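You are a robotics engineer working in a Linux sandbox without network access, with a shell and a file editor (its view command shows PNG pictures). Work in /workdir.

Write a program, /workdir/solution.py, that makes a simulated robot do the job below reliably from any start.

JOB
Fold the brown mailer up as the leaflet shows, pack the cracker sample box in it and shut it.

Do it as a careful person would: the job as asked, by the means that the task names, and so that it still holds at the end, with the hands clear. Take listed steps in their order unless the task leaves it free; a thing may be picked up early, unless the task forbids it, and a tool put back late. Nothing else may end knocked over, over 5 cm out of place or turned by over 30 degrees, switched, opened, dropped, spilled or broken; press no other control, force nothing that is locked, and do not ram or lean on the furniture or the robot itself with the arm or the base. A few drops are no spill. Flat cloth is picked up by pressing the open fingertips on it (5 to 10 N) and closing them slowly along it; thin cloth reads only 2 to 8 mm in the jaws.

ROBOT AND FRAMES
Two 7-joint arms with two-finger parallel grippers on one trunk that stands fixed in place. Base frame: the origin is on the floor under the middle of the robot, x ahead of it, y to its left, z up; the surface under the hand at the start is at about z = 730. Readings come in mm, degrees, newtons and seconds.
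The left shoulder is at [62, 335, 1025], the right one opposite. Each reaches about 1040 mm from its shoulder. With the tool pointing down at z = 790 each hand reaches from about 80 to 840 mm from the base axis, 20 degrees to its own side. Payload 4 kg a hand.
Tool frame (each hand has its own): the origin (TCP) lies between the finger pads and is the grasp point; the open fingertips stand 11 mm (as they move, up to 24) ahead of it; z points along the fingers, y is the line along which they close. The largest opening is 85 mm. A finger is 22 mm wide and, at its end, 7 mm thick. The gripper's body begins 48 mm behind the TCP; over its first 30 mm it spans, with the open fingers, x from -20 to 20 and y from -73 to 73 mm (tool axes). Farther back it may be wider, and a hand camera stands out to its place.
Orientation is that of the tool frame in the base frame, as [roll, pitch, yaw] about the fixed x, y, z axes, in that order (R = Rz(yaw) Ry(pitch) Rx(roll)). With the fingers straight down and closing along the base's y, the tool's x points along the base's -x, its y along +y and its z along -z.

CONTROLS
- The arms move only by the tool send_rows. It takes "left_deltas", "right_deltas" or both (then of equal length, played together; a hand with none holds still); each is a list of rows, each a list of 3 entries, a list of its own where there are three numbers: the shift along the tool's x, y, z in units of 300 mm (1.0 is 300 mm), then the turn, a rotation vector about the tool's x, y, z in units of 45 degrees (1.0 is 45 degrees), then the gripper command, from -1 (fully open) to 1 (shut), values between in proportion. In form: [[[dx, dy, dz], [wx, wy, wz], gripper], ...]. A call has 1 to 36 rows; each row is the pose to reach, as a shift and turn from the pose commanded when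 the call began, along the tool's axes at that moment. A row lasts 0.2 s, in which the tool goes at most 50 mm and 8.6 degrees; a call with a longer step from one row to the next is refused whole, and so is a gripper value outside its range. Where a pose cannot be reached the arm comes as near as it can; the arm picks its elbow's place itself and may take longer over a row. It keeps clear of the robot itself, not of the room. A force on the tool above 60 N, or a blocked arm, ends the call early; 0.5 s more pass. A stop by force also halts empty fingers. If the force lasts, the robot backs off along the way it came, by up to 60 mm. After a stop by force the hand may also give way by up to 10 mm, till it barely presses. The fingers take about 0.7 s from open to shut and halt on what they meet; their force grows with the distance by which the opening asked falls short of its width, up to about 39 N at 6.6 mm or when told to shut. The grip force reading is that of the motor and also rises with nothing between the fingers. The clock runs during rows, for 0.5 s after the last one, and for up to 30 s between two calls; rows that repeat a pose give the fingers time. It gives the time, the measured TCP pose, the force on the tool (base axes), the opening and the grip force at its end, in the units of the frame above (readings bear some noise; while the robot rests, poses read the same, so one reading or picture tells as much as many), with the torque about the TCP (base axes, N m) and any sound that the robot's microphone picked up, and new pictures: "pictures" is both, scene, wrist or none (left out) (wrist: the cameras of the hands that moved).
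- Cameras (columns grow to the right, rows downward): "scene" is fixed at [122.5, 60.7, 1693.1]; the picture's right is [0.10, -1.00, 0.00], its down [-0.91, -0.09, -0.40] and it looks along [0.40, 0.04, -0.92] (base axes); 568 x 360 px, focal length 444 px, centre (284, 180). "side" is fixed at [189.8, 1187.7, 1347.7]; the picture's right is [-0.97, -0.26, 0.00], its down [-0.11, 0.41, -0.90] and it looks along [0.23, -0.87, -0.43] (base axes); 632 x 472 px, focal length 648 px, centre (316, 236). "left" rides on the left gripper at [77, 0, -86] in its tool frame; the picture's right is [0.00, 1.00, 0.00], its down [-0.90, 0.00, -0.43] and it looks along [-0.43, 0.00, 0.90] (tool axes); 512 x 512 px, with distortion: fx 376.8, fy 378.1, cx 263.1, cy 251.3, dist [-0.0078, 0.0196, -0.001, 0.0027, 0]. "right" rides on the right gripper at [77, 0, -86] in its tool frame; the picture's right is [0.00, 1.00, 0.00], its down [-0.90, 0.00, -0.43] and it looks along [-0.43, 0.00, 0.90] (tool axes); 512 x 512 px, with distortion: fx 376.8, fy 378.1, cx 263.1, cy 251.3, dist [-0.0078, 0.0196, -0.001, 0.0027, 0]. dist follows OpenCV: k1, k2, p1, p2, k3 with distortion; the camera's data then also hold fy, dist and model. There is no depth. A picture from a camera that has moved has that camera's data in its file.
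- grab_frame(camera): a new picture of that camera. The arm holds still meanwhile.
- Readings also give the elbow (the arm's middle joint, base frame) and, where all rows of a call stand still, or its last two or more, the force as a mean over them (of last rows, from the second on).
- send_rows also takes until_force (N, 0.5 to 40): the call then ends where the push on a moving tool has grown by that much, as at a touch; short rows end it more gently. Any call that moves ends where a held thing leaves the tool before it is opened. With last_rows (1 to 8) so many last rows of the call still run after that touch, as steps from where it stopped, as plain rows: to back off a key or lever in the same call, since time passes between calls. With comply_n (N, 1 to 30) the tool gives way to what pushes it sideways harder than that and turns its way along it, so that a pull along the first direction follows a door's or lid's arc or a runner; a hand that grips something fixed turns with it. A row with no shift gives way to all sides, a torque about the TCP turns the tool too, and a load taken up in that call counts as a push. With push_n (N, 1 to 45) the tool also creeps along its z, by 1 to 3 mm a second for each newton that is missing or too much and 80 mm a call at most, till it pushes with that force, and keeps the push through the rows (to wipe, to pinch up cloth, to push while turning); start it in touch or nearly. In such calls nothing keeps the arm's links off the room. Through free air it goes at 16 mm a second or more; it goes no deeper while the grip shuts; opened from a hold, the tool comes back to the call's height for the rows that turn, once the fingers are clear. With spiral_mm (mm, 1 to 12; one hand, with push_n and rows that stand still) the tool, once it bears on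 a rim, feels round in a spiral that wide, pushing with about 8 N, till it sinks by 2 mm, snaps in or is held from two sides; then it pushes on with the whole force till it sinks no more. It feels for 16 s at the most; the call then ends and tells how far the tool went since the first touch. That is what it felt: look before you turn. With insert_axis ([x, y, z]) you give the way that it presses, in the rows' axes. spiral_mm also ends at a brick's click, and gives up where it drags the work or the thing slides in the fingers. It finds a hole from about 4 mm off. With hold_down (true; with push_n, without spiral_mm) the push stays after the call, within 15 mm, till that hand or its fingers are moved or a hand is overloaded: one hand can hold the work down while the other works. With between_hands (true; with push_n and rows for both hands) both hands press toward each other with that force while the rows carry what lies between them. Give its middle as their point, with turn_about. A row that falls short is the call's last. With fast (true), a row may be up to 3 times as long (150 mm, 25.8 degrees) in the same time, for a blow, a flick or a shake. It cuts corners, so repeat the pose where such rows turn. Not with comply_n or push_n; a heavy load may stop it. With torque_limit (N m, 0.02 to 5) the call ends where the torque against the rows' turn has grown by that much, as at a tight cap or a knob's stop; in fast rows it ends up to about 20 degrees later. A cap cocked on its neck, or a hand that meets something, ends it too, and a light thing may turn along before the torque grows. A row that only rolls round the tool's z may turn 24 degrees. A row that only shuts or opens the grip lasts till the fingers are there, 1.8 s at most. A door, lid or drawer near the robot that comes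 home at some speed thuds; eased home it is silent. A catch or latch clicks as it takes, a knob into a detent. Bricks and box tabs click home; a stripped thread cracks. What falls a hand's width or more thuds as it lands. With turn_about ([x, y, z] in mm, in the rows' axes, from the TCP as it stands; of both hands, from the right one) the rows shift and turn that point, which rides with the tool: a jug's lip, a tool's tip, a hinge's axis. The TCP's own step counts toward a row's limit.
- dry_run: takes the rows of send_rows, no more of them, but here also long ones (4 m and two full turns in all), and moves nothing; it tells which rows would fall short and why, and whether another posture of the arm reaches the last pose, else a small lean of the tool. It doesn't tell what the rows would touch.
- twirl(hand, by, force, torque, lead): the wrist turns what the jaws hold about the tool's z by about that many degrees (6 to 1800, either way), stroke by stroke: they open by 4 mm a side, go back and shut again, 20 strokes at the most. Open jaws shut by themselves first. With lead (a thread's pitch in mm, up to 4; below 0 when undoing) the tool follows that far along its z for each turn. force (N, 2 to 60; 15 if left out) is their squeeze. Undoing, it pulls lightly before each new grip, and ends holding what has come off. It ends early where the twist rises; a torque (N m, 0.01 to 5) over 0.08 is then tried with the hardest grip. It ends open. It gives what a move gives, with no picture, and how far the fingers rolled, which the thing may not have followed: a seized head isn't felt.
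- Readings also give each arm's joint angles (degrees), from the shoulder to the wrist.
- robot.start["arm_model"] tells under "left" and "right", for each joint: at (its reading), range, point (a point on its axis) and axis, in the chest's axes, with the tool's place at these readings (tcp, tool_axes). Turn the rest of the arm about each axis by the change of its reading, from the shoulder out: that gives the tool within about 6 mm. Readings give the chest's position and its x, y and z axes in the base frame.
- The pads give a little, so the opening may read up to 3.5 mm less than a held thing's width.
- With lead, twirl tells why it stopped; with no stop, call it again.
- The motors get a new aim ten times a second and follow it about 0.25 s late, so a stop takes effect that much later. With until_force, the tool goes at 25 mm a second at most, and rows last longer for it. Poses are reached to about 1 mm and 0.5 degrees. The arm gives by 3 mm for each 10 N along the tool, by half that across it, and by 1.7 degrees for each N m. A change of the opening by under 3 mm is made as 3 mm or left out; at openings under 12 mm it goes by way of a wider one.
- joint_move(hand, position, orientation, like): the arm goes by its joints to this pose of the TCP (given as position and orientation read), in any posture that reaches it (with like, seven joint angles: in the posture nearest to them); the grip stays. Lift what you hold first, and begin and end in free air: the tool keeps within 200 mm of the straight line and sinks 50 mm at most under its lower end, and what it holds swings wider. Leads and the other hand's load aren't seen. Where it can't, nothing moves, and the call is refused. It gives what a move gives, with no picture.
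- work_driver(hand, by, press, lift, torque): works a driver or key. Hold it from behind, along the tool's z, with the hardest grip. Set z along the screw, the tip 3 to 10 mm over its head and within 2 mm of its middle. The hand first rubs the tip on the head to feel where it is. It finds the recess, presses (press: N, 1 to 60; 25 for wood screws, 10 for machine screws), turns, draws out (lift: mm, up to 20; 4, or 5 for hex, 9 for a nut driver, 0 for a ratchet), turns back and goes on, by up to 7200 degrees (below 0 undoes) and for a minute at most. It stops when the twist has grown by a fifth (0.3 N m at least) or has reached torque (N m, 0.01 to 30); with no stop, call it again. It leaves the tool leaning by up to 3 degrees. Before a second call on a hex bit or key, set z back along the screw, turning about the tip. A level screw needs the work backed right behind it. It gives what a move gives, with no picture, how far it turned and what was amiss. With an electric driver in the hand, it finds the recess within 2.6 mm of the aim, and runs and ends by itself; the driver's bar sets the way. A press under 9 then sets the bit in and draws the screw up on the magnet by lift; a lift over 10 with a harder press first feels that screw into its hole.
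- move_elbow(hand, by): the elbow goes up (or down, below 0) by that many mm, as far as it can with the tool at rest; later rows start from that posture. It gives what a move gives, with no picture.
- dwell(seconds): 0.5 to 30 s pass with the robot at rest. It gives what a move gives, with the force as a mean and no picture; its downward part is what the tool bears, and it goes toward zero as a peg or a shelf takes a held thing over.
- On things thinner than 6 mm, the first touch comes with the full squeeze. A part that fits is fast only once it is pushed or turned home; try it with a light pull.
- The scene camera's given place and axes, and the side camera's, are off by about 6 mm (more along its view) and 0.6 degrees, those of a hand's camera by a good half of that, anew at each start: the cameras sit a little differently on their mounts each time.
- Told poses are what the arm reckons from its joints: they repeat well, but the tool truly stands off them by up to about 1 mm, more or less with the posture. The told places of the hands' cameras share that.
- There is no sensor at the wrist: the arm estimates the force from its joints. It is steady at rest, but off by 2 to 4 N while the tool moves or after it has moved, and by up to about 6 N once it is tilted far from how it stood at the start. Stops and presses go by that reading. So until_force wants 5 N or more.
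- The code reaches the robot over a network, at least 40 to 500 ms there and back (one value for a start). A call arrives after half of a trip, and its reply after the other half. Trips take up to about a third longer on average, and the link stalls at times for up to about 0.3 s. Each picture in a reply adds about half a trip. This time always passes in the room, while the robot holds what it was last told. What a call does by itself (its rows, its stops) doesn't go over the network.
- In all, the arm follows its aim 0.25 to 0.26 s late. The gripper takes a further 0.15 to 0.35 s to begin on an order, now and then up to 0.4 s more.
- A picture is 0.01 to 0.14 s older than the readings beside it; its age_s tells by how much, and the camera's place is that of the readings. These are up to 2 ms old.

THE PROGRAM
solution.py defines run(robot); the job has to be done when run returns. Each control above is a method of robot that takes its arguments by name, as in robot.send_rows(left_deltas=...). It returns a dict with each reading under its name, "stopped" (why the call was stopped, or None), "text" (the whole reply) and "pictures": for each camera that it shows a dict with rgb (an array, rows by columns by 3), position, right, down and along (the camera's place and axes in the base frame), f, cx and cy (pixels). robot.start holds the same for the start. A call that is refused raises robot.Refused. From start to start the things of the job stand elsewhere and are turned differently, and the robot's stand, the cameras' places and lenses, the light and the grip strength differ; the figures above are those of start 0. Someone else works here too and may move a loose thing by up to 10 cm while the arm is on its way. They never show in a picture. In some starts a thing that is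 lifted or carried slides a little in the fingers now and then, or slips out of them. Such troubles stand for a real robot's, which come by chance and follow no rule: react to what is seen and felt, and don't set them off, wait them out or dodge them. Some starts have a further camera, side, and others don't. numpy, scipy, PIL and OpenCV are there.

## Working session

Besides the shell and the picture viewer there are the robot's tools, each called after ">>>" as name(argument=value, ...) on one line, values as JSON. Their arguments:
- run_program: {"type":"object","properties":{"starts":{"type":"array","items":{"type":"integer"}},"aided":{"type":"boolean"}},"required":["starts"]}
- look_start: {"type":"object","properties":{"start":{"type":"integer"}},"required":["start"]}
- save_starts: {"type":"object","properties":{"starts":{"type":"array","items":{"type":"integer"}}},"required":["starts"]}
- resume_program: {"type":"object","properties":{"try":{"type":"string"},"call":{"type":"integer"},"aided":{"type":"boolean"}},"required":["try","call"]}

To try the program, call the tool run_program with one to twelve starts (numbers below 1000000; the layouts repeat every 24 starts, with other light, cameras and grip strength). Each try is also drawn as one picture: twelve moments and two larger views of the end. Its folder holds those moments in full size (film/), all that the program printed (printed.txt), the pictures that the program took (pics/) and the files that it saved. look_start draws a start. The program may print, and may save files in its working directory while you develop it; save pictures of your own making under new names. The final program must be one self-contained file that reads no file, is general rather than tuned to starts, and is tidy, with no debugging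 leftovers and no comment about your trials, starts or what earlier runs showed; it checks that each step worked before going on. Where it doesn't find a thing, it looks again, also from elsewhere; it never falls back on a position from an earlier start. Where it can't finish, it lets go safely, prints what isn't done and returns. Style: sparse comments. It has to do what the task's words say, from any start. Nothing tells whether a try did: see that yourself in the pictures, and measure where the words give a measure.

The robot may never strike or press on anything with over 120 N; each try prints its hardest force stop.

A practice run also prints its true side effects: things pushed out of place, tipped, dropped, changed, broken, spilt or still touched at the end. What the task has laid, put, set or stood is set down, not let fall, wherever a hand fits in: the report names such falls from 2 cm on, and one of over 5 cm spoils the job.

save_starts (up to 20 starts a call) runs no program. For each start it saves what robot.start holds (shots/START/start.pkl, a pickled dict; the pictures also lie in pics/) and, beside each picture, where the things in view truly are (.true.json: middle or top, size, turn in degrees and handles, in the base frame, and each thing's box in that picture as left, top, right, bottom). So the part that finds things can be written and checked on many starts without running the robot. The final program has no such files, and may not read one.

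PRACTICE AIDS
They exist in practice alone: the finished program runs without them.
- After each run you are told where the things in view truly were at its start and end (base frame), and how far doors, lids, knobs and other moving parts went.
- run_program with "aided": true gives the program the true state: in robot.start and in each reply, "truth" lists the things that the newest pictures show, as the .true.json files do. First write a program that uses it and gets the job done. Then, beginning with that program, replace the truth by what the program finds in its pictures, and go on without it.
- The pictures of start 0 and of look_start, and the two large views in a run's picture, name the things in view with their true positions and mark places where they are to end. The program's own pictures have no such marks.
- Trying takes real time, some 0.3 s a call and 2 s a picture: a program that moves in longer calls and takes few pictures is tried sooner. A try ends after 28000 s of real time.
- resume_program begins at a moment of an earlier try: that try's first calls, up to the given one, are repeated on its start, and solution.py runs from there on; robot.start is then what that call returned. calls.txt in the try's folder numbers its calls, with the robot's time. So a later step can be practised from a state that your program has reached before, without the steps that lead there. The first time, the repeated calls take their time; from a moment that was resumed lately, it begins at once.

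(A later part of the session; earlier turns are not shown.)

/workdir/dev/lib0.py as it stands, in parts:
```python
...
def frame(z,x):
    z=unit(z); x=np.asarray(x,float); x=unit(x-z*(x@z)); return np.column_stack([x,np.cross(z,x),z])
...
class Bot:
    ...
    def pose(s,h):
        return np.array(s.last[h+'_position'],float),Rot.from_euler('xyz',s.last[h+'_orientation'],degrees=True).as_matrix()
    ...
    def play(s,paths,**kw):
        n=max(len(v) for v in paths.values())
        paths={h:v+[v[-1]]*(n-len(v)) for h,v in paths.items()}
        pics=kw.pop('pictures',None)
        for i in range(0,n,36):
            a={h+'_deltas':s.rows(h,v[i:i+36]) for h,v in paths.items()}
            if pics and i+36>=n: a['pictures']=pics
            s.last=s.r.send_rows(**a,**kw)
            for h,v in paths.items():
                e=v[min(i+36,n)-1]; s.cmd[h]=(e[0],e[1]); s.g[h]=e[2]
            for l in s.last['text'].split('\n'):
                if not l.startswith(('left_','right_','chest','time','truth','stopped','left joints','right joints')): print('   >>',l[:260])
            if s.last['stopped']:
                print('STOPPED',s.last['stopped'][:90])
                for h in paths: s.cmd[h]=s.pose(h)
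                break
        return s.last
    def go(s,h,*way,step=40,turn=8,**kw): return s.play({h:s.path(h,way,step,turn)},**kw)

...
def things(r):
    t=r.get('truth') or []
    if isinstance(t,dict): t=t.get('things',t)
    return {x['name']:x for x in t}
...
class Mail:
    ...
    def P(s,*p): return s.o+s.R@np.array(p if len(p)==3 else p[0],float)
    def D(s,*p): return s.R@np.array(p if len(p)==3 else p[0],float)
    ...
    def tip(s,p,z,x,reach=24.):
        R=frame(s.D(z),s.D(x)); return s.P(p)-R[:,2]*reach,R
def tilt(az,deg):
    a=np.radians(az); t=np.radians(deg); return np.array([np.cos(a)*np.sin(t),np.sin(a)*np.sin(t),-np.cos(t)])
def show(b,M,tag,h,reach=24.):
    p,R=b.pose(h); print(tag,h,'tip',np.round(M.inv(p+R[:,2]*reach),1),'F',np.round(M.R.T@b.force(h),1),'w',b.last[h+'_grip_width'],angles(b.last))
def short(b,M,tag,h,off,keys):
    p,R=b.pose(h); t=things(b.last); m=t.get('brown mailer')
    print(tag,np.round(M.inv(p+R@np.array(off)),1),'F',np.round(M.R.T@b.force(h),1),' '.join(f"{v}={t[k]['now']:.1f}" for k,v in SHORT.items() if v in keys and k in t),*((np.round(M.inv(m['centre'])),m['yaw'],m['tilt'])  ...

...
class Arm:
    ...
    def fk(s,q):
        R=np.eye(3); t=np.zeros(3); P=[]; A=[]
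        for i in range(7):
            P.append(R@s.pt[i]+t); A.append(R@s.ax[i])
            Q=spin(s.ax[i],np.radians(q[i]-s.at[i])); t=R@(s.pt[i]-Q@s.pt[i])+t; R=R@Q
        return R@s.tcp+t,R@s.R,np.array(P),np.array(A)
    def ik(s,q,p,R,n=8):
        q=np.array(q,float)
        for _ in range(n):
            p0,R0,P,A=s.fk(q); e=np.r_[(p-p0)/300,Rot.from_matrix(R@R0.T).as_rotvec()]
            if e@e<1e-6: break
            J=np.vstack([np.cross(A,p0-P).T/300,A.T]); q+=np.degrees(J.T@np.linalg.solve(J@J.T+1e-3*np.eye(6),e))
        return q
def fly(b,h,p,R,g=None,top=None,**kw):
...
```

>>> run_program(starts=[7,5], aided=true)

```text
start 7: the program ran to its end; ended at 46 s after 18 calls; force stops 8, the hardest at 88 N; side effects: mailer is still touched; picture: runs/012_start7/film.png
truly, at the start (base frame, mm): brown mailer middle [592.0, 5.0, 731.0], turned -68.0 degrees; cracker sample box middle [527.0, -300.0, 744.0], turned 114.0 degrees; brown mailer inside top [595.0, 7.0, 733.0], turned -68.0 degrees; brown mailer left wall top middle [532.0, 148.0, 731.0], turned to 0.0 degrees (shut 90.0, open 0.0); brown mailer left inner wall middle [521.0, 176.0, 731.0], turned to 0.0 degrees (shut 90.0, open 0.0); brown mailer left outer wall middle [544.0, 121.0, 731.0], turned to 0.0 degrees (shut 90.0, open 0.0); brown mailer left front ear middle [465.0, 85.0, 731.0], turned to -0.0 degrees (shut 90.0, open 0.0); brown mailer left back ear middle [625.0, 151.0, 731.0], turned to 0.0 degrees (shut 90.0, open 0.0); brown mailer front wall middle [510.0, -28.0, 731.0], turned to 0.0 degrees (shut 90.0, open 0.0); brown mailer back wall middle [673.0, 39.0, 731.0], turned to -0.0 degrees (shut 90.0, open 0.0); brown mailer left lid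 wing middle [714.0, 171.0, 731.0], turned to 0.0 degrees (shut 90.0, open 0.0); brown mailer right front ear middle [558.0, -141.0, 731.0], turned to -0.0 degrees (shut 90.0, open 0.0); mailer leaflet middle [746.0, -389.0, 863.0], turned -150.0 degrees; brown mailer lid middle [753.0, 72.0, 731.0], turned to -0.0 degrees (shut 90.0, open 0.0); brown mailer right inner wall middle [662.0, -165.0, 731.0], turned to 0.0 degrees (shut 90.0, open 0.0); brown mailer right wall top middle [651.0, -138.0, 731.0], turned to 0.0 degrees (shut 90.0, open 0.0)
truly, at the end (base frame, mm): brown mailer middle [604.0, 7.0, 732.0], turned -69.0 degrees; cracker sample box middle [527.0, -300.0, 744.0], turned 114.0 degrees; brown mailer inside top [607.0, 8.0, 733.0], turned -69.0 degrees; brown mailer left front ear middle [479.0, 90.0, 732.0], turned to 0.4 degrees (shut 90.0, open 0.0); brown mailer front wall middle [522.0, -25.0, 732.0], turned to 0.0 degrees (shut 90.0, open 0.0); brown mailer back wall middle [686.0, 39.0, 731.0], turned to -0.0 degrees (shut 90.0, open 0.0); brown mailer right outer wall middle [649.0, -110.0, 732.0], turned to 0.0 degrees (shut 90.0, open 0.0); brown mailer left outer wall middle [558.0, 124.0, 732.0], turned to 0.0 degrees (shut 90.0, open 0.0); brown mailer right front ear middle [567.0, -138.0, 732.0], turned to 0.0 degrees (shut 90.0, open 0.0); brown mailer left wall top middle [548.0, 151.0, 732.0], turned to -0.0 degrees (shut 90.0, open 0.0); brown mailer right wall top middle [659.0, -137.0, 732.0], turned to -0.0 degrees (shut 90.0, open 0.0); brown mailer left inner wall middle [537.0, 179.0, 732.0], turned to -0.0 degrees (shut 90.0, open 0.0); brown mailer right back ear middle [728.0, -76.0, 732.0], turned to 0.0 degrees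 (shut 90.0, open 0.0); brown mailer left back ear middle [640.0, 152.0, 732.0], turned to 0.0 degrees (shut 90.0, open 0.0); brown mailer right inner wall middle [670.0, -165.0, 732.0], turned to -0.0 degrees (shut 90.0, open 0.0); brown mailer lid middle [766.0, 70.0, 732.0], turned to 0.0 degrees (shut 90.0, open 0.0)
truly, parts that move: brown mailer left wall top turns from 90 (shut) to 0 (open) degrees: 0 at the start, 0 to 0 on the way, -0 at the end; brown mailer left inner wall turns from 90 (shut) to 0 (open) degrees: 0 at the start, 0 to 0 on the way, -0 at the end; brown mailer left outer wall turns from 90 (shut) to 0 (open) degrees: 0 at the start, 0 to 0 on the way, 0 at the end; brown mailer left front ear turns from 90 (shut) to 0 (open) degrees: -0 at the start, -0 to 0.4 on the way, 0.4 at the end; brown mailer left back ear turns from 90 (shut) to 0 (open) degrees: 0 at the start, 0 to 0 on the way, 0 at the end; brown mailer front wall turns from 90 (shut) to 0 (open) degrees: 0 at the start, 0 to 0 on the way, 0 at the end; brown mailer back wall turns from 90 (shut) to 0 (open) degrees: -0 at the start, -0 to -0 on the way, -0 at the end; brown mailer left lid wing turns from 90 (shut) to 0 (open) degrees: 0 at the start, 0 to 0 on the way, 0 at the end
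e force on the tool passed its limit at 60 N (the readings
under [ -79.  -144.3    9. ] F [ 0.7 -1.2  2.9] F=0.0 [-1.  0.  1.] -68.0 0
   >> stops so far: 2, the hardest at 69 N
STOPPED stopped in row 3 (left hand): the force on the tool passed its limit at 69 N (the readings
fold 20 [ -78.5 -132.8    8.7] F [-1.5 -2.   4.5] F=0.0 lfe=0.0 [-1.  0.  1.] -68.0 0
   >> stops so far: 3, the hardest at 78 N
STOPPED stopped in row 4 (left hand): the force on the tool passed its limit at 78 N (the readings
   back [ -77.2 -111.4    9. ] F [-2.  -3.8  5.4] F=0.0 lfe=0.0 [-0.  2.  2.] -68.0 0
   >> stops so far: 4, the hardest at 81 N
STOPPED stopped in row 3 (left hand): the force on the tool passed its limit at 81 N (the readings
fold 45 [ -77.  -110.9    8.8] F [-1.5 -3.2  6.4] F=0.0 lfe=0.0 [0. 3. 1.] -68.0 0
   >> stops so far: 5, the hardest at 81 N
STOPPED stopped in row 4 (left hand): the force on the tool passed its limit at 71 N (the readings
   back [-79.4 -93.4  11.7] F [-2.1 -2.2  4.3] F=-0.0 lfe=0.1 [2. 9. 2.] -69.0 0
   >> stops so far: 6, the hardest at 81 N
STOPPED stopped in row 3 (left hand): the force on the tool passed its limit at 73 N (the readings
fold 70 [-79.1 -92.8  11.8] F [-1.8 -2.4  6.2] F=-0.0 lfe=0.1 [ 2. 10.  2.] -69.0 0
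   >> stops so far: 7, the hardest at 88 N
STOPPED stopped in row 4 (left hand): the force on the tool passed its limit at 88 N (the readings
   back [-78.7 -93.6  11.9] F [-1.8 -2.9  5.5] F=-0.0 lfe=0.3 [ 2. 11.  2.] -69.0 0
   >> stops so far: 7, the hardest at 88 N
fold 90 [-80.8 -69.5  33.1] F [-0.6  0.  -0.3] F=0.0 lfe=0.3 [ 2. 11.  1.] -69.0 0
   >> stops so far: 8, the hardest at 88 N
STOPPED stopped in row 4 (left hand): the force on the tool passed its limit at 62 N (the readings
   back [-80.6 -93.4  11.6] F [-0.3 -1.6  3. ] F=-0.0 lfe=0.4 [ 3. 12.  2.] -69.0 0
   >> stops so far: 8, the hardest at 88 N
fold 110 [-80.  -57.6  35.1] F [ 0.9 -0.1  1. ] F=0.0 lfe=0.4 [ 3. 12.  2.] -69.0 0
   >> stops so far: 8, the hardest at 88 N
   back [-81.4 -94.3  11. ] F [-2.6  2.3 12.1] F=-0.0 lfe=0.4 [ 3. 12.  2.] -69.0 0
   >> stops so far: 8, the hardest at 88 N
fold 130 [-80.3 -45.7  30.8] F [ 1.5 -2.3 -0.6] F=0.0 lfe=0.4 [ 2. 11.  2.] -69.0 0
   >> stops so far: 8, the hardest at 88 N
   back [-80.6 -90.6  20.1] F [ 0.3 -0.8  0.1] F=0.0 lfe=0.4 [ 3. 12.  2.] -69.0 0
   wait [  1.5 -17.2   5. ] F [-2.3 -0.5  1.3] F=0.0 [ 3. 12.  2.] -69.0 0
   wait [  1.5 -17.2   5. ] F [-2.2 -0.5  1.4] F=0.0 [ 3. 12.  2.] -69.0 0

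start 5: the program ran to its end; ended at 14 s after 5 calls; force stops 0; side effects: mailer is still touched; picture: runs/012_start5/film.png
truly, at the start (base frame, mm): brown mailer middle [601.0, -102.0, 731.0], turned -83.0 degrees; cracker sample box middle [317.0, -142.0, 744.0], turned -154.0 degrees; brown mailer inside top [605.0, -101.0, 733.0], turned -83.0 degrees; mailer leaflet middle [692.0, -435.0, 863.0], turned -154.0 degrees; brown mailer right inner wall middle [622.0, -285.0, 731.0], turned to 0.0 degrees (shut 90.0, open 0.0); brown mailer right wall top middle [618.0, -256.0, 731.0], turned to 0.0 degrees (shut 90.0, open 0.0); brown mailer right front ear middle [528.0, -233.0, 731.0], turned to -0.0 degrees (shut 90.0, open 0.0); brown mailer right outer wall middle [615.0, -226.0, 731.0], turned to 0.0 degrees (shut 90.0, open 0.0); brown mailer left front ear middle [501.0, 10.0, 731.0], turned to -0.0 degrees (shut 90.0, open 0.0); brown mailer right back ear middle [701.0, -213.0, 731.0], turned to 0.0 degrees (shut 90.0, open 0.0); brown mailer left inner wall middle [580.0, 81.0, 731.0], turned to 0.0 degrees (shut 90.0, open 0.0); brown mailer left wall top middle [583.0, 52.0, 731.0], turned to 0.0 degrees (shut 90.0, open 0.0); brown mailer front wall middle [514.0, -112.0, 731.0], turned to 0.0 degrees (shut 90.0, open 0.0); brown mailer left outer wall middle [587.0, 22.0, 731.0], turned to 0.0 degrees (shut 90.0, open 0.0); brown mailer right lid wing middle [788.0, -187.0, 731.0], turned to 0.0 degrees (shut 90.0, open 0.0); brown mailer back wall middle [688.0, -92.0, 731.0], turned to -0.0 degrees (shut 90.0, open 0.0)
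truly, at the end (base frame, mm): brown mailer middle [606.0, -104.0, 731.0], turned -83.0 degrees; cracker sample box middle [317.0, -142.0, 744.0], turned -154.0 degrees; brown mailer inside top [610.0, -104.0, 733.0], turned -83.0 degrees; brown mailer front wall middle [519.0, -115.0, 731.0], turned to -0.0 degrees (shut 90.0, open 0.0); brown mailer back wall middle [693.0, -94.0, 732.0], turned to 0.0 degrees (shut 90.0, open 0.0); brown mailer right front ear middle [534.0, -236.0, 732.0], turned to 0.0 degrees (shut 90.0, open 0.0); brown mailer right outer wall middle [621.0, -229.0, 732.0], turned to 0.1 degrees (shut 90.0, open 0.0); brown mailer left outer wall middle [591.0, 20.0, 732.0], turned to 0.0 degrees (shut 90.0, open 0.0); brown mailer right back ear middle [707.0, -215.0, 732.0], turned to 0.0 degrees (shut 90.0, open 0.0); brown mailer left back ear middle [677.0, 27.0, 732.0], turned to 0.0 degrees (shut 90.0, open 0.0); brown mailer right wall top middle [624.0, -258.0, 732.0], turned to -0.0 degrees (shut 90.0, open 0.0); brown mailer left wall top middle [587.0, 49.0, 732.0], turned to 0.0 degrees (shut 90.0, open 0.0); brown mailer lid middle [779.0, -84.0, 732.0], turned to -0.0 degrees (shut 90.0, open 0.0); brown mailer left front ear middle [505.0, 6.0, 732.0], turned to 0.0 degrees (shut 90.0, open 0.0); brown mailer right inner wall middle [628.0, -287.0, 732.0], turned to -0.0 degrees (shut 90.0, open 0.0); brown mailer left inner wall middle [584.0, 78.0, 732.0], turned to -0.0 degrees (shut 90.0, open 0.0)
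truly, parts that move: brown mailer right inner wall turns from 90 (shut) to 0 (open) degrees: 0 at the start, 0 to 0 on the way, -0 at the end; brown mailer right wall top turns from 90 (shut) to 0 (open) degrees: 0 at the start, 0 to 0 on the way, -0 at the end; brown mailer right front ear turns from 90 (shut) to 0 (open) degrees: -0 at the start, -0 to -0 on the way, 0 at the end; brown mailer right outer wall turns from 90 (shut) to 0 (open) degrees: 0 at the start, 0 to 0.1 on the way, 0.1 at the end; brown mailer left front ear turns from 90 (shut) to 0 (open) degrees: -0 at the start, -0 to -0 on the way, 0 at the end; brown mailer right back ear turns from 90 (shut) to 0 (open) degrees: 0 at the start, 0 to 0 on the way, 0 at the end; brown mailer left inner wall turns from 90 (shut) to 0 (open) degrees: 0 at the start, 0 to 0 on the way, -0 at the end; brown mailer left wall top turns from 90 (shut) to 0 (open) degrees: 0 at the start, 0 to 0 on the way, 0 at the end
fly right [ 46.  40.  33. 106. -33.  37. -77.] [45.3, 40.1, 32.0, 106.1, -31.9, 36.8, -78.2]
fly left [ 31.  64.  13.  55. -48.  64.  -7.] [30.4, 64.5, 12.7, 54.2, -46.6, 63.9, -7.6]
hold left tip [17.6 12.5  3.6] F [-8.6 -8.8 32.4] w 0.0 F=0 B=0 L=-0 lfe=0 rfe=0 lbe=0 rbe=0 lo=0 ro=0 lt=0 rt=-0 li=-0 ri=-0 | [604.0, -104.0, 731.0] -83.0 tilt 0
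quick [ 29.6 -84.9  39.2] F [-0.1 -1.1  1.5] F=-0.0 [3. 5. 1.] -83.0 0
hold left tip [18.4 14.8  3.4] F [-5.6 -5.4 30.1] w 0.0 F=-0 B=0 L=-0 lfe=0 rfe=0 lbe=0 rbe=0 lo=0 ro=0 lt=0 rt=-0 li=-0 ri=-0 | [606.0, -104.0, 731.0] -83.0 tilt 0
```

```bash
cd /workdir; for d in $(ls -d runs/*/ | tail -2); do cat ${d}printed.txt; done
```

```text
fly right [ 46.  40.  33. 106. -33.  37. -77.] [45.3, 40.1, 32.0, 106.1, -31.9, 36.8, -78.2]
fly left [ 31.  64.  13.  55. -48.  64.  -7.] [30.4, 64.5, 12.7, 54.2, -46.6, 63.9, -7.6]
hold left tip [17.6 12.5  3.6] F [-8.6 -8.8 32.4] w 0.0 F=0 B=0 L=-0 lfe=0 rfe=0 lbe=0 rbe=0 lo=0 ro=0 lt=0 rt=-0 li=-0 ri=-0 | [604.0, -104.0, 731.0] -83.0 tilt 0
quick [ 29.6 -84.9  39.2] F [-0.1 -1.1  1.5] F=-0.0 [3. 5. 1.] -83.0 0
hold left tip [18.4 14.8  3.4] F [-5.6 -5.4 30.1] w 0.0 F=-0 B=0 L=-0 lfe=0 rfe=0 lbe=0 rbe=0 lo=0 ro=0 lt=0 rt=-0 li=-0 ri=-0 | [606.0, -104.0, 731.0] -83.0 tilt 0
fly right [  5.  64. -35.  63.   7.  62.  -4.] [5.0, 63.8, -34.3, 62.9, 6.5, 62.3, -3.3]
hold right tip [ -0.8 -19.4   3.4] F [-0.4 -7.2 19.1] w 0.0 F=0 B=0 L=-0 lfe=0 rfe=0 lbe=0 rbe=0 lo=0 ro=0 lt=-0 rt=-0 li=-0 ri=-0 | [592.0, 6.0, 731.0] -68.0 tilt 0
fly left [106.  60.  55. 137.  -3. -23. -68.] [93.5, 50.8, 35.4, 136.6, -39.0, -30.0, -28.3]
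   >> stops so far: 1, the hardest at 60 N
STOPPED stopped in row 4 (left hand): the force on the tool passed its limit at 60 N (the readings
under [ -79.  -144.3    9. ] F [ 0.7 -1.2  2.9] F=0.0 [-1.  0.  1.] -68.0 0
   >> stops so far: 2, the hardest at 69 N
STOPPED stopped in row 3 (left hand): the force on the tool passed its limit at 69 N (the readings
fold 20 [ -78.5 -132.8    8.7] F [-1.5 -2.   4.5] F=0.0 lfe=0.0 [-1.  0.  1.] -68.0 0
   >> stops so far: 3, the hardest at 78 N
STOPPED stopped in row 4 (left hand): the force on the tool passed its limit at 78 N (the readings
   back [ -77.2 -111.4    9. ] F [-2.  -3.8  5.4] F=0.0 lfe=0.0 [-0.  2.  2.] -68.0 0
   >> stops so far: 4, the hardest at 81 N
STOPPED stopped in row 3 (left hand): the force on the tool passed its limit at 81 N (the readings
fold 45 [ -77.  -110.9    8.8] F [-1.5 -3.2  6.4] F=0.0 lfe=0.0 [0. 3. 1.] -68.0 0
   >> stops so far: 5, the hardest at 81 N
STOPPED stopped in row 4 (left hand): the force on the tool passed its limit at 71 N (the readings
   back [-79.4 -93.4  11.7] F [-2.1 -2.2  4.3] F=-0.0 lfe=0.1 [2. 9. 2.] -69.0 0
   >> stops so far: 6, the hardest at 81 N
STOPPED stopped in row 3 (left hand): the force on the tool passed its limit at 73 N (the readings
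fold 70 [-79.1 -92.8  11.8] F [-1.8 -2.4  6.2] F=-0.0 lfe=0.1 [ 2. 10.  2.] -69.0 0
   >> stops so far: 7, the hardest at 88 N
STOPPED stopped in row 4 (left hand): the force on the tool passed its limit at 88 N (the readings
   back [-78.7 -93.6  11.9] F [-1.8 -2.9  5.5] F=-0.0 lfe=0.3 [ 2. 11.  2.] -69.0 0
   >> stops so far: 7, the hardest at 88 N
fold 90 [-80.8 -69.5  33.1] F [-0.6  0.  -0.3] F=0.0 lfe=0.3 [ 2. 11.  1.] -69.0 0
   >> stops so far: 8, the hardest at 88 N
STOPPED stopped in row 4 (left hand): the force on the tool passed its limit at 62 N (the readings
   back [-80.6 -93.4  11.6] F [-0.3 -1.6  3. ] F=-0.0 lfe=0.4 [ 3. 12.  2.] -69.0 0
   >> stops so far: 8, the hardest at 88 N
fold 110 [-80.  -57.6  35.1] F [ 0.9 -0.1  1. ] F=0.0 lfe=0.4 [ 3. 12.  2.] -69.0 0
   >> stops so far: 8, the hardest at 88 N
   back [-81.4 -94.3  11. ] F [-2.6  2.3 12.1] F=-0.0 lfe=0.4 [ 3. 12.  2.] -69.0 0
   >> stops so far: 8, the hardest at 88 N
fold 130 [-80.3 -45.7  30.8] F [ 1.5 -2.3 -0.6] F=0.0 lfe=0.4 [ 2. 11.  2.] -69.0 0
   >> stops so far: 8, the hardest at 88 N
   back [-80.6 -90.6  20.1] F [ 0.3 -0.8  0.1] F=0.0 lfe=0.4 [ 3. 12.  2.] -69.0 0
   wait [  1.5 -17.2   5. ] F [-2.3 -0.5  1.3] F=0.0 [ 3. 12.  2.] -69.0 0
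   wait [  1.5 -17.2   5. ] F [-2.2 -0.5  1.4] F=0.0 [ 3. 12.  2.] -69.0 0
```

```bash
cd /workdir; python3 - <<'EOF'
s=open('dev/lib0.py').read()
s=s.replace("""                for h in paths: s.cmd[h]=s.pose(h)
""","""                for h in paths: s.cmd[h]=s.pose(h)
                if 'as was asked' not in s.last['stopped']: raise SystemExit
""")
s+='''
KQ=np.array([2000,2000,2000,2000,500,500,500.])
def loaded(b,h,pose,F):
    p,R=pose[:2]; a=b.arm[h]; q=a.ik(b.last[h+'_joint angles'],p,R); p0,_,P,A=a.fk(q)
    J=np.cross(A,p0-P).T/1000; F=np.asarray(F,float); dq=J.T@F/KQ
    return (p+J@dq*1000+R@(np.array([.15,.15,.3])*(R.T@F)),Rot.from_rotvec(A.T@dq).as_matrix()@R,*pose[2:])
'''
open('dev/lib0.py','w').write(s)
EOF
cat > dev/e3.py <<'EOF'
def run(robot):
    b=Bot(robot); m=things(robot.start)['brown mailer']; M=Mail(*m['centre'][:2],m['yaw'])
    zl=tilt(-20,30); X=[0,1,0]
    R=frame(M.D(tilt(90,5)),M.D(1,0,0)); s=np.sign(R[:,1]@M.D(0,-1,0)); off=np.array([0,s*25,20.])
    at=lambda y,z:(M.P(30,y,z)-R@off,R,50)
    fly(b,'right',*at(-130,50))
    fly(b,'left',*M.tip([25,15,30],zl,X),0)
    H=M.tip([25,15,4.5],zl,X)
    b.go('left',H,loaded(b,'left',H,[0,0,-35]),(None,None),step=8); show(b,M,'hold','left')
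    b.go('right',at(-122,6),at(-120,0),pictures='wrist'); short(b,M,'touch','right',off,())
    def arc(a,N=0):
        r=53 if a<35 else max(40,53-(a-35)*.5); t=np.radians(a)
        return loaded(b,'right',at(-61.4-r*np.cos(t)-1.3*np.sin(t),r*np.sin(t)),M.D(0,np.cos(t),-np.sin(t))*N)
    for N in (0,5,10):
        b.go('right',arc(0,N),step=3); short(b,M,f'  N {N}','right',off,('F',))
    for a in (5,10,20,30):
        b.go('right',arc(a,12),step=4); short(b,M,f'  a {a}','right',off,('F',))
    show(b,M,'hold','left')
    if things(b.last)['brown mailer front wall']['now']<10: return
    lo=35
    for hi in (70,90,110,130):
        b.go('right',*[arc(a,max(0,(60-a)*.4) if hi==70 else 0) for a in np.linspace(lo,hi,6)]); short(b,M,f'fold {hi}','right',off,('F',))
        lo=max(20,hi-70)
        b.go('right',at(-125,30)); short(b,M,f'   back','right',off,('F',))
        b.go('right',at(-125,5),at(-112,8),arc(45));lo=45
    b.go('right',at(-125,30))
    for i in range(2):
        b.last=robot.dwell(seconds=4); short(b,M,f'   wait','right',off,('F',))
EOF
cat dev/lib0.py dev/e3.py > solution.py
```

```text
(no output)
```

>>> run_program(starts=[5], aided=true)

```text
start 5: the program ran to its end; ended at 19 s after 11 calls; force stops 0; side effects: mailer is still touched; picture: runs/013_start5/film.png
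truly, at the start (base frame, mm): brown mailer middle [601.0, -102.0, 731.0], turned -83.0 degrees; cracker sample box middle [317.0, -142.0, 744.0], turned -154.0 degrees; brown mailer inside top [605.0, -101.0, 733.0], turned -83.0 degrees; mailer leaflet middle [692.0, -435.0, 863.0], turned -154.0 degrees; brown mailer right inner wall middle [622.0, -285.0, 731.0], turned to 0.0 degrees (shut 90.0, open 0.0); brown mailer right wall top middle [618.0, -256.0, 731.0], turned to 0.0 degrees (shut 90.0, open 0.0); brown mailer right front ear middle [528.0, -233.0, 731.0], turned to -0.0 degrees (shut 90.0, open 0.0); brown mailer right outer wall middle [615.0, -226.0, 731.0], turned to 0.0 degrees (shut 90.0, open 0.0); brown mailer left front ear middle [501.0, 10.0, 731.0], turned to -0.0 degrees (shut 90.0, open 0.0); brown mailer right back ear middle [701.0, -213.0, 731.0], turned to 0.0 degrees (shut 90.0, open 0.0); brown mailer left inner wall middle [580.0, 81.0, 731.0], turned to 0.0 degrees (shut 90.0, open 0.0); brown mailer left wall top middle [583.0, 52.0, 731.0], turned to 0.0 degrees (shut 90.0, open 0.0); brown mailer front wall middle [514.0, -112.0, 731.0], turned to 0.0 degrees (shut 90.0, open 0.0); brown mailer left outer wall middle [587.0, 22.0, 731.0], turned to 0.0 degrees (shut 90.0, open 0.0); brown mailer right lid wing middle [788.0, -187.0, 731.0], turned to 0.0 degrees (shut 90.0, open 0.0); brown mailer back wall middle [688.0, -92.0, 731.0], turned to -0.0 degrees (shut 90.0, open 0.0)
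truly, at the end (base frame, mm): brown mailer middle [603.0, -102.0, 731.0], turned -83.0 degrees; cracker sample box middle [317.0, -142.0, 744.0], turned -154.0 degrees; brown mailer inside top [606.0, -102.0, 733.0], turned -83.0 degrees; brown mailer front wall middle [515.0, -112.0, 732.0], turned to 0.1 degrees (shut 90.0, open 0.0); brown mailer back wall middle [690.0, -92.0, 731.0], turned to -0.0 degrees (shut 90.0, open 0.0); brown mailer right front ear middle [531.0, -234.0, 732.0], turned to 0.0 degrees (shut 90.0, open 0.0); brown mailer right outer wall middle [617.0, -226.0, 732.0], turned to 0.0 degrees (shut 90.0, open 0.0); brown mailer right back ear middle [703.0, -213.0, 732.0], turned to 0.0 degrees (shut 90.0, open 0.0); brown mailer left outer wall middle [588.0, 22.0, 732.0], turned to 0.0 degrees (shut 90.0, open 0.0); brown mailer right wall top middle [621.0, -256.0, 732.0], turned to -0.0 degrees (shut 90.0, open 0.0); brown mailer left back ear middle [674.0, 29.0, 732.0], turned to 0.0 degrees (shut 90.0, open 0.0); brown mailer lid middle [776.0, -81.0, 732.0], turned to 0.0 degrees (shut 90.0, open 0.0); brown mailer left front ear middle [502.0, 9.0, 732.0], turned to 0.0 degrees (shut 90.0, open 0.0); brown mailer left wall top middle [584.0, 52.0, 732.0], turned to -0.0 degrees (shut 90.0, open 0.0); brown mailer right inner wall middle [624.0, -285.0, 732.0], turned to -0.0 degrees (shut 90.0, open 0.0); brown mailer right lid wing middle [790.0, -187.0, 732.0], turned to 0.0 degrees (shut 90.0, open 0.0)
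truly, parts that move: brown mailer right inner wall turns from 90 (shut) to 0 (open) degrees: 0 at the start, 0 to 0 on the way, -0 at the end; brown mailer right wall top turns from 90 (shut) to 0 (open) degrees: 0 at the start, 0 to 0 on the way, -0 at the end; brown mailer right front ear turns from 90 (shut) to 0 (open) degrees: -0 at the start, -0 to -0 on the way, 0 at the end; brown mailer right outer wall turns from 90 (shut) to 0 (open) degrees: 0 at the start, 0 to 0 on the way, 0 at the end; brown mailer left front ear turns from 90 (shut) to 0 (open) degrees: -0 at the start, -0 to -0 on the way, 0 at the end; brown mailer right back ear turns from 90 (shut) to 0 (open) degrees: 0 at the start, 0 to 0 on the way, 0 at the end; brown mailer left inner wall turns from 90 (shut) to 0 (open) degrees: 0 at the start, 0 to 0 on the way, 0 at the end; brown mailer left wall top turns from 90 (shut) to 0 (open) degrees: 0 at the start, 0 to 0 on the way, -0 at the end
fly right [ 46.  41.  33. 105. -33.  38. -77.] [44.9, 40.6, 31.9, 105.3, -31.6, 38.0, -78.5]
fly left [ 31.  66.  13.  52. -47.  64.  -8.] [30.6, 66.8, 12.6, 50.9, -46.6, 64.3, -9.1]
hold left tip [25.3 14.8  3.6] F [-2.4 -4.8 25.6] w 0.0 F=0 B=0 L=-0 lfe=0 rfe=0 lbe=0 rbe=0 lo=0 ro=0 lt=-0 rt=-0 ri=-0 rw=0 | [601.0, -102.0, 731.0] -83.0 tilt 0
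touch [  29.5 -121.     0.7] F [-0.9 -1.8  2.7]  [0. 0. 1.] -83.0 0
  N 0 [  29.6 -115.3    0.9] F [-0.2 -3.5  2.1] F=0.0 [0. 0. 1.] -83.0 0
  N 5 [  30.1 -114.5    0.6] F [-0.9 -6.1  0.7] F=0.0 [0. 0. 1.] -83.0 0
  N 10 [  30.1 -113.9    0.5] F [-0.4 -9.2  2.2] F=0.0 [0. 0. 1.] -83.0 0
  a 5 [  30.4 -112.6    3.2] F [ 0.3 -7.9 -0.8] F=2.8 [0. 1. 1.] -83.0 0
  a 10 [  30.4 -112.1    7.5] F [-0.5 -7.  -1.6] F=7.5 [0. 1. 1.] -83.0 0
  a 20 [  30.1 -106.9   16.8] F [-0.6 -1.  -1.3] F=0.1 [0. 2. 1.] -83.0 0
  a 30 [  30.  -103.7   24.9] F [-0.2  0.1 -0.2] F=0.1 [0. 2. 1.] -83.0 0
hold left tip [25.2 16.4  3.6] F [-1.9 -1.8 24.9] w 0.0 F=0 B=-0 L=0 lfe=0 rfe=0 lbe=0 rbe=0 lo=0 ro=0 lt=-0 rt=-0 ri=-0 rw=0 | [603.0, -102.0, 731.0] -83.0 tilt 0
```

```bash
cd /workdir; sed -i 's/^KQ=np.array(\[2000,2000,2000,2000,500,500,500.\])/KQ=np.array([1200,1200,1200,1200,400,400,400.])/' dev/lib0.py
cat > dev/e3.py <<'EOF'
def run(robot):
    b=Bot(robot); m=things(robot.start)['brown mailer']; M=Mail(*m['centre'][:2],m['yaw'])
    zl=tilt(-25,35); X=[0,1,0]
    R=frame(M.D(tilt(90,3)),M.D(1,0,0)); s=np.sign(R[:,1]@M.D(0,-1,0)); off=np.array([0,s*42.5,11.])
    at=lambda y,z:(M.P(45,y,z)-R@off,R,85)
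    fly(b,'right',*at(-130,50))
    fly(b,'left',*M.tip([20,25,30],zl,X),0)
    H=M.tip([20,25,4.5],zl,X)
    b.go('left',H,loaded(b,'left',H,[0,0,-38]),(None,None),step=8); show(b,M,'hold','left')
    b.go('right',at(-122,6),at(-117,-1),pictures='wrist'); short(b,M,'touch','right',off,())
    def arc(a,N=0,D=0):
        r=53 if a<35 else max(40,53-(a-35)*.5); t=np.radians(a)
        return loaded(b,'right',at(-61.4-r*np.cos(t),r*np.sin(t)),M.D(0,np.cos(t),-np.sin(t))*N-[0,0,D])
    for N in (10,20):
        b.go('right',arc(0,N,8),step=3); short(b,M,f'  N {N}','right',off,('F',))
    for a in (8,12,16,20,25,30):
        b.go('right',arc(a,22),step=4); short(b,M,f'  a {a}','right',off,('F',))
    show(b,M,'hold','left')
    if things(b.last)['brown mailer front wall']['now']<10: return
    lo=35
    for hi in (70,90,110,130):
        b.go('right',*[arc(a,max(0,(60-a)*.6) if hi==70 else 0) for a in np.linspace(lo,hi,6)]); short(b,M,f'fold {hi}','right',off,('F',))
        lo=max(20,hi-70)
        b.go('right',at(-125,30)); short(b,M,f'   back','right',off,('F',))
        b.go('right',at(-125,5),at(-112,8),arc(45));lo=45
    b.go('right',at(-125,30))
    for i in range(2):
        b.last=robot.dwell(seconds=4); short(b,M,f'   wait','right',off,('F',))
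EOF
cat dev/lib0.py dev/e3.py > solution.py
```

```text
(no output)
```

>>> run_program(starts=[5], aided=true)

```text
start 5: the program ran to its end; ended at 49 s after 27 calls; force stops 0; side effects: mailer is still touched; picture: runs/014_start5/film.png
truly, at the start (base frame, mm): brown mailer middle [601.0, -102.0, 731.0], turned -83.0 degrees; cracker sample box middle [317.0, -142.0, 744.0], turned -154.0 degrees; brown mailer inside top [605.0, -101.0, 733.0], turned -83.0 degrees; mailer leaflet middle [692.0, -435.0, 863.0], turned -154.0 degrees; brown mailer right inner wall middle [622.0, -285.0, 731.0], turned to 0.0 degrees (shut 90.0, open 0.0); brown mailer right wall top middle [618.0, -256.0, 731.0], turned to 0.0 degrees (shut 90.0, open 0.0); brown mailer right front ear middle [528.0, -233.0, 731.0], turned to -0.0 degrees (shut 90.0, open 0.0); brown mailer right outer wall middle [615.0, -226.0, 731.0], turned to 0.0 degrees (shut 90.0, open 0.0); brown mailer left front ear middle [501.0, 10.0, 731.0], turned to -0.0 degrees (shut 90.0, open 0.0); brown mailer right back ear middle [701.0, -213.0, 731.0], turned to 0.0 degrees (shut 90.0, open 0.0); brown mailer left inner wall middle [580.0, 81.0, 731.0], turned to 0.0 degrees (shut 90.0, open 0.0); brown mailer left wall top middle [583.0, 52.0, 731.0], turned to 0.0 degrees (shut 90.0, open 0.0); brown mailer front wall middle [514.0, -112.0, 731.0], turned to 0.0 degrees (shut 90.0, open 0.0); brown mailer left outer wall middle [587.0, 22.0, 731.0], turned to 0.0 degrees (shut 90.0, open 0.0); brown mailer right lid wing middle [788.0, -187.0, 731.0], turned to 0.0 degrees (shut 90.0, open 0.0); brown mailer back wall middle [688.0, -92.0, 731.0], turned to -0.0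 degrees (shut 90.0, open 0.0)
truly, at the end (base frame, mm): brown mailer middle [605.0, -101.0, 731.0], turned -82.0 degrees; cracker sample box middle [317.0, -142.0, 744.0], turned -154.0 degrees; brown mailer inside top [609.0, -101.0, 733.0], turned -82.0 degrees; brown mailer front wall middle [518.0, -113.0, 734.0], turned to 5.9 degrees (shut 90.0, open 0.0); brown mailer back wall middle [693.0, -90.0, 732.0], turned to 0.0 degrees (shut 90.0, open 0.0); brown mailer right front ear middle [536.0, -234.0, 734.0], turned to 0.0 degrees (shut 90.0, open 0.0); brown mailer right outer wall middle [622.0, -225.0, 732.0], turned to 0.1 degrees (shut 90.0, open 0.0); brown mailer right back ear middle [707.0, -211.0, 732.0], turned to 0.0 degrees (shut 90.0, open 0.0); brown mailer left outer wall middle [588.0, 22.0, 732.0], turned to 0.1 degrees (shut 90.0, open 0.0); brown mailer left back ear middle [675.0, 31.0, 732.0], turned to 0.1 degrees (shut 90.0, open 0.0); brown mailer lid middle [778.0, -78.0, 732.0], turned to -0.0 degrees (shut 90.0, open 0.0); brown mailer right wall top middle [626.0, -255.0, 732.0], turned to -0.0 degrees (shut 90.0, open 0.0); brown mailer left wall top middle [585.0, 52.0, 732.0], turned to 0.0 degrees (shut 90.0, open 0.0); brown mailer right inner wall middle [630.0, -284.0, 732.0], turned to -0.0 degrees (shut 90.0, open 0.0); brown mailer left front ear middle [503.0, 8.0, 734.0], turned to 0.0 degrees (shut 90.0, open 0.0); brown mailer right lid wing middle [794.0, -183.0, 732.0], turned to 0.0 degrees (shut 90.0, open 0.0)
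truly, parts that move: brown mailer right inner wall turns from 90 (shut) to 0 (open) degrees: 0 at the start, 0 to 0 on the way, -0 at the end; brown mailer right wall top turns from 90 (shut) to 0 (open) degrees: 0 at the start, 0 to 0 on the way, -0 at the end; brown mailer right front ear turns from 90 (shut) to 0 (open) degrees: -0 at the start, -0 to -0 on the way, 0 at the end; brown mailer right outer wall turns from 90 (shut) to 0 (open) degrees: 0 at the start, 0 to 0.1 on the way, 0.1 at the end; brown mailer left front ear turns from 90 (shut) to 0 (open) degrees: -0 at the start, -0 to -0 on the way, 0 at the end; brown mailer right back ear turns from 90 (shut) to 0 (open) degrees: 0 at the start, 0 to 0 on the way, 0 at the end; brown mailer left inner wall turns from 90 (shut) to 0 (open) degrees: 0 at the start, 0 to 0 on the way, 0 at the end; brown mailer left wall top turns from 90 (shut) to 0 (open) degrees: 0 at the start, 0 to 0 on the way, 0 at the end
fly right [ 42.  44.  33. 101. -33.  42. -75.] [41.0, 43.6, 31.4, 100.4, -31.5, 42.0, -76.6]
fly left [ 27.  70.  11.  45. -49.  70.  -6.] [26.3, 70.5, 10.4, 44.6, -48.4, 70.1, -6.5]
hold left tip [20.6 24.9  4.4] F [-0.6 -2.5 35.4] w 0.0 F=-0 B=0 L=0 lfe=0 rfe=0 lbe=0 rbe=0 lo=0 ro=0 lt=-0 rt=-0 ri=-0 rw=-0 | [601.0, -102.0, 731.0] -83.0 tilt 0
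touch [  44.8 -117.6   -0.5] F [ 0.4 -1.2  1.7]  [0. 0. 1.] -83.0 0
  N 10 [  45.  -114.9   -0.5] F [-1.  -9.3  5.6] F=-0.0 [0. 0. 1.] -83.0 0
  N 20 [  45.5 -112.    -0.5] F [ -0.1 -16.1   5.1] F=-0.0 [0. 2. 1.] -83.0 0
  a 8 [  46.6 -109.2    6.1] F [  1.4 -13.7  -0.5] F=7.0 [-1.  4.  1.] -82.0 0
  a 12 [  46.8 -108.8    8.4] F [  2.  -13.9  -0.3] F=9.6 [-1.  4.  1.] -82.0 0
  a 16 [  46.7 -108.4   10.9] F [  1.1 -12.5  -1.7] F=12.5 [-1.  4.  1.] -82.0 0
  a 20 [  46.8 -107.5   13.4] F [  0.4 -12.   -1.6] F=15.4 [-1.  4.  1.] -82.0 0
  a 25 [  46.8 -105.8   17.9] F [  1.4 -10.9  -0.9] F=20.4 [-1.  4.  1.] -82.0 0
  a 30 [  46.8 -104.7   21. ] F [  0.  -11.2  -0.3] F=24.0 [-1.  4.  1.] -82.0 0
hold left tip [19.3 29.   4.2] F [-0.9  1.1 34.3] w 0.0 F=24 B=0 L=-0 lfe=0 rfe=0 lbe=0 rbe=0 lo=0 ro=0 lt=0 rt=-0 ri=-0 rw=0 | [605.0, -101.0, 731.0] -82.0 tilt 0
fold 70 [ 44.8 -75.6  37.5] F [-0.2 -0.3  0.5] F=5.9 [-1.  4.  1.] -82.0 0
   back [  44.8 -124.9   29.2] F [-0.6 -1.2  0.2] F=5.9 [-1.  4.  1.] -82.0 0
fold 90 [ 45.2 -62.3  39.5] F [-0.1 -1.9 -0.5] F=5.9 [-1.  4.  1.] -82.0 0
   back [  45.  -125.7   29.8] F [-0.6 -1.6 -0.7] F=5.9 [-1.  4.  1.] -82.0 0
fold 110 [ 45.1 -48.   37. ] F [-0.1 -2.6  0.9] F=5.9 [-1.  4.  1.] -82.0 0
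   back [  45.  -124.8   29.8] F [-0.7  0.4  0.2] F=5.9 [-1.  4.  1.] -82.0 0
fold 130 [ 44.9 -36.1  29.8] F [ 0.5 -1.9  0.2] F=5.9 [-1.  4.  1.] -82.0 0
   back [  44.9 -124.7   29.2] F [ 0.8 -1.1  1.4] F=5.9 [-1.  4.  1.] -82.0 0
   wait [  45.1 -124.3   29.9] F [-1.  -0.9  1.4] F=5.9 [-1.  4.  1.] -82.0 0
   wait [  45.1 -124.3   29.9] F [-0.9 -1.1  1.1] F=5.9 [-1.  4.  1.] -82.0 0
```

```bash
cd /workdir; cat > dev/e6.py <<'EOF'
def run(robot):
    b=Bot(robot); print(list(robot.start.keys())); b.arm={k:Arm(b.r.start,k) for k in b.cmd}
    m=things(robot.start)['brown mailer']; M=Mail(*m['centre'][:2],m['yaw'])
    R=frame(M.D(tilt(90,8)),M.D(1,0,0)); s=np.sign(R[:,1]@M.D(0,-1,0)); off=np.array([0,s*42.5,11.])
    at=lambda y,z:(M.P(55,y,z)-R@off,R,85)
    def arc(a):
        t=np.radians(a); return at(-61.4-(53 if a<70 else 36)*np.cos(t),1+max(0,36*np.sin(t)-5))
    lo=5
    for hi in (45,70,90,110,130,145):
        b.go('right',at(-122,1),arc(lo),step=20); b.go('right',*[arc(a) for a in np.linspace(lo,hi,6)]); short(b,M,f'fold {hi}','right',off,('F',))
        b.go('right',at(-122,8),step=20); short(b,M,f'   back','right',off,('F',))
        lo=things(b.last)['brown mailer front wall']['now']
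    for i in range(2):
        b.last=robot.dwell(seconds=5); short(b,M,f'   wait','right',off,('F',))
EOF
cat dev/lib0.py dev/e6.py > solution.py; sed -n 13,17p runs/014_start5/calls.txt
```

```text
13 21.5 s send_rows
14 23.2 s send_rows
15 25.1 s send_rows
16 26.8 s send_rows
17 27.8 s send_rows
```

>>> resume_program(try="014_start5", call=14, aided=true)

```text
start 5: the program ran to its end; ended at 62 s after 20 calls; force stops 0; side effects: mailer is still touched; picture: runs/015_start5/film.png
truly, at the start (base frame, mm): brown mailer middle [601.0, -102.0, 731.0], turned -83.0 degrees; cracker sample box middle [317.0, -142.0, 744.0], turned -154.0 degrees; brown mailer inside top [605.0, -101.0, 733.0], turned -83.0 degrees; mailer leaflet middle [692.0, -435.0, 863.0], turned -154.0 degrees; brown mailer right inner wall middle [622.0, -285.0, 731.0], turned to 0.0 degrees (shut 90.0, open 0.0); brown mailer right wall top middle [618.0, -256.0, 731.0], turned to 0.0 degrees (shut 90.0, open 0.0); brown mailer right front ear middle [528.0, -233.0, 731.0], turned to -0.0 degrees (shut 90.0, open 0.0); brown mailer right outer wall middle [615.0, -226.0, 731.0], turned to 0.0 degrees (shut 90.0, open 0.0); brown mailer left front ear middle [501.0, 10.0, 731.0], turned to -0.0 degrees (shut 90.0, open 0.0); brown mailer right back ear middle [701.0, -213.0, 731.0], turned to 0.0 degrees (shut 90.0, open 0.0); brown mailer left inner wall middle [580.0, 81.0, 731.0], turned to 0.0 degrees (shut 90.0, open 0.0); brown mailer left wall top middle [583.0, 52.0, 731.0], turned to 0.0 degrees (shut 90.0, open 0.0); brown mailer front wall middle [514.0, -112.0, 731.0], turned to 0.0 degrees (shut 90.0, open 0.0); brown mailer left outer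 wall middle [587.0, 22.0, 731.0], turned to 0.0 degrees (shut 90.0, open 0.0); brown mailer right lid wing middle [788.0, -187.0, 731.0], turned to 0.0 degrees (shut 90.0, open 0.0); brown mailer back wall middle [688.0, -92.0, 731.0], turned to -0.0 degrees (shut 90.0, open 0.0)
truly, at the end (base frame, mm): brown mailer middle [612.0, -99.0, 731.0], turned -81.0 degrees; cracker sample box middle [317.0, -142.0, 744.0], turned -154.0 degrees; brown mailer inside top [616.0, -98.0, 733.0], turned -81.0 degrees; brown mailer front wall middle [541.0, -111.0, 756.0], turned to 67.6 degrees (shut 90.0, open 0.0); brown mailer back wall middle [699.0, -85.0, 732.0], turned to 0.0 degrees (shut 90.0, open 0.0); brown mailer right front ear middle [561.0, -231.0, 755.0], turned to -1.3 degrees (shut 90.0, open 0.0); brown mailer right outer wall middle [632.0, -222.0, 732.0], turned to 0.1 degrees (shut 90.0, open 0.0); brown mailer right back ear middle [717.0, -205.0, 732.0], turned to 0.2 degrees (shut 90.0, open 0.0); brown mailer right wall top middle [637.0, -252.0, 732.0], turned to -0.0 degrees (shut 90.0, open 0.0); brown mailer left outer wall middle [591.0, 24.0, 732.0], turned to 0.1 degrees (shut 90.0, open 0.0); brown mailer left back ear middle [677.0, 35.0, 732.0], turned to 0.1 degrees (shut 90.0, open 0.0); brown mailer lid middle [784.0, -71.0, 732.0], turned to -0.0 degrees (shut 90.0, open 0.0); brown mailer right inner wall middle [642.0, -281.0, 732.0], turned to -0.0 degrees (shut 90.0, open 0.0); brown mailer left front ear middle [521.0, 10.0, 755.0], turned to -1.3 degrees (shut 90.0, open 0.0); brown mailer left wall top middle [586.0, 54.0, 732.0], turned to 0.0 degrees (shut 90.0, open 0.0); brown mailer right lid wing middle [803.0, -175.0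, 732.0], turned to 0.0 degrees (shut 90.0, open 0.0)
truly, parts that move: brown mailer right inner wall turns from 90 (shut) to 0 (open) degrees: 0 at the start, 0 to 0 on the way, -0 at the end; brown mailer right wall top turns from 90 (shut) to 0 (open) degrees: 0 at the start, 0 to 0 on the way, -0 at the end; brown mailer right front ear turns from 90 (shut) to 0 (open) degrees: -0 at the start, -1.3 to -0 on the way, -1.3 at the end; brown mailer right outer wall turns from 90 (shut) to 0 (open) degrees: 0 at the start, 0 to 0.1 on the way, 0.1 at the end; brown mailer left front ear turns from 90 (shut) to 0 (open) degrees: -0 at the start, -1.3 to -0 on the way, -1.3 at the end; brown mailer right back ear turns from 90 (shut) to 0 (open) degrees: 0 at the start, 0 to 0.2 on the way, 0.2 at the end; brown mailer left inner wall turns from 90 (shut) to 0 (open) degrees: 0 at the start, 0 to 0 on the way, 0 at the end; brown mailer left wall top turns from 90 (shut) to 0 (open) degrees: 0 at the start, 0 to 0 on the way, 0 at the end
['stopped', 'text', 'time', 'left_position', 'left_orientation', 'left_contact_force', 'left_moment', 'left_grip_width', 'left_gripper_force', 'left_joint angles', 'left_elbow', 'right_position', 'right_orientation', 'right_contact_force', 'right_moment', 'right_grip_width', 'right_gripper_force', 'right_joint angles', 'right_elbow', "right joints allow a turn about the tool's z of", 'chest position', 'chest axes', 'truth', 'pictures', 'arm_model']
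fold 45 [  56.3 -108.2   19.7] F [  2.1 -14.9   2.4] F=27.4 [0. 1. 1.] -82.0 0
   back [  55.4 -122.8    7.8] F [ 0.9 -0.4 -0.5] F=9.1 [0. 1. 1.] -82.0 0
fold 70 [ 54.9 -78.5  32.4] F [ 2.2 -8.7  3.7] F=61.1 [-1.  7.  1.] -81.0 0
   back [  55.6 -122.1    7.4] F [-1.3 -0.9 -0.9] F=27.6 [-1.  7.  1.] -81.0 0
fold 90 [ 54.8 -64.1  32.9] F [-0.4 -5.3  2.1] F=76.9 [-1.  7.  1.] -81.0 0
   back [  55.6 -121.9    8.1] F [ 0.2 -1.5  0.3] F=36.1 [-1.  7.  1.] -81.0 0
fold 110 [ 54.3 -52.6  32.1] F [-0.7 -7.2  5.4] F=93.6 [-1.  7.  1.] -81.0 0
   back [  54.9 -122.8    8.3] F [-0.7 -1.2  0.8] F=44.8 [-1.  7.  1.] -81.0 0
fold 130 [ 54.7 -39.3  27.1] F [-0.5 -3.4  8. ] F=118.6 [-1.  7.  1.] -81.0 0
   back [  55.3 -122.5    8.5] F [-1.1 -3.5  0. ] F=58.3 [-1.  7.  1.] -81.0 0
fold 145 [ 54.8 -33.   21.6] F [-1.2 -5.7  9.3] F=135.1 [-1.  7.  1.] -81.0 0
   back [  55.4 -122.3    7.7] F [0.1 1.3 1.3] F=67.6 [-1.  7.  1.] -81.0 0
   wait [  55.4 -122.3    7.9] F [-0.2  1.3  1.6] F=67.6 [-1.  7.  1.] -81.0 0
   wait [  55.5 -122.2    7.9] F [-0.2  1.3  1.3] F=67.6 [-1.  7.  1.] -81.0 0
```

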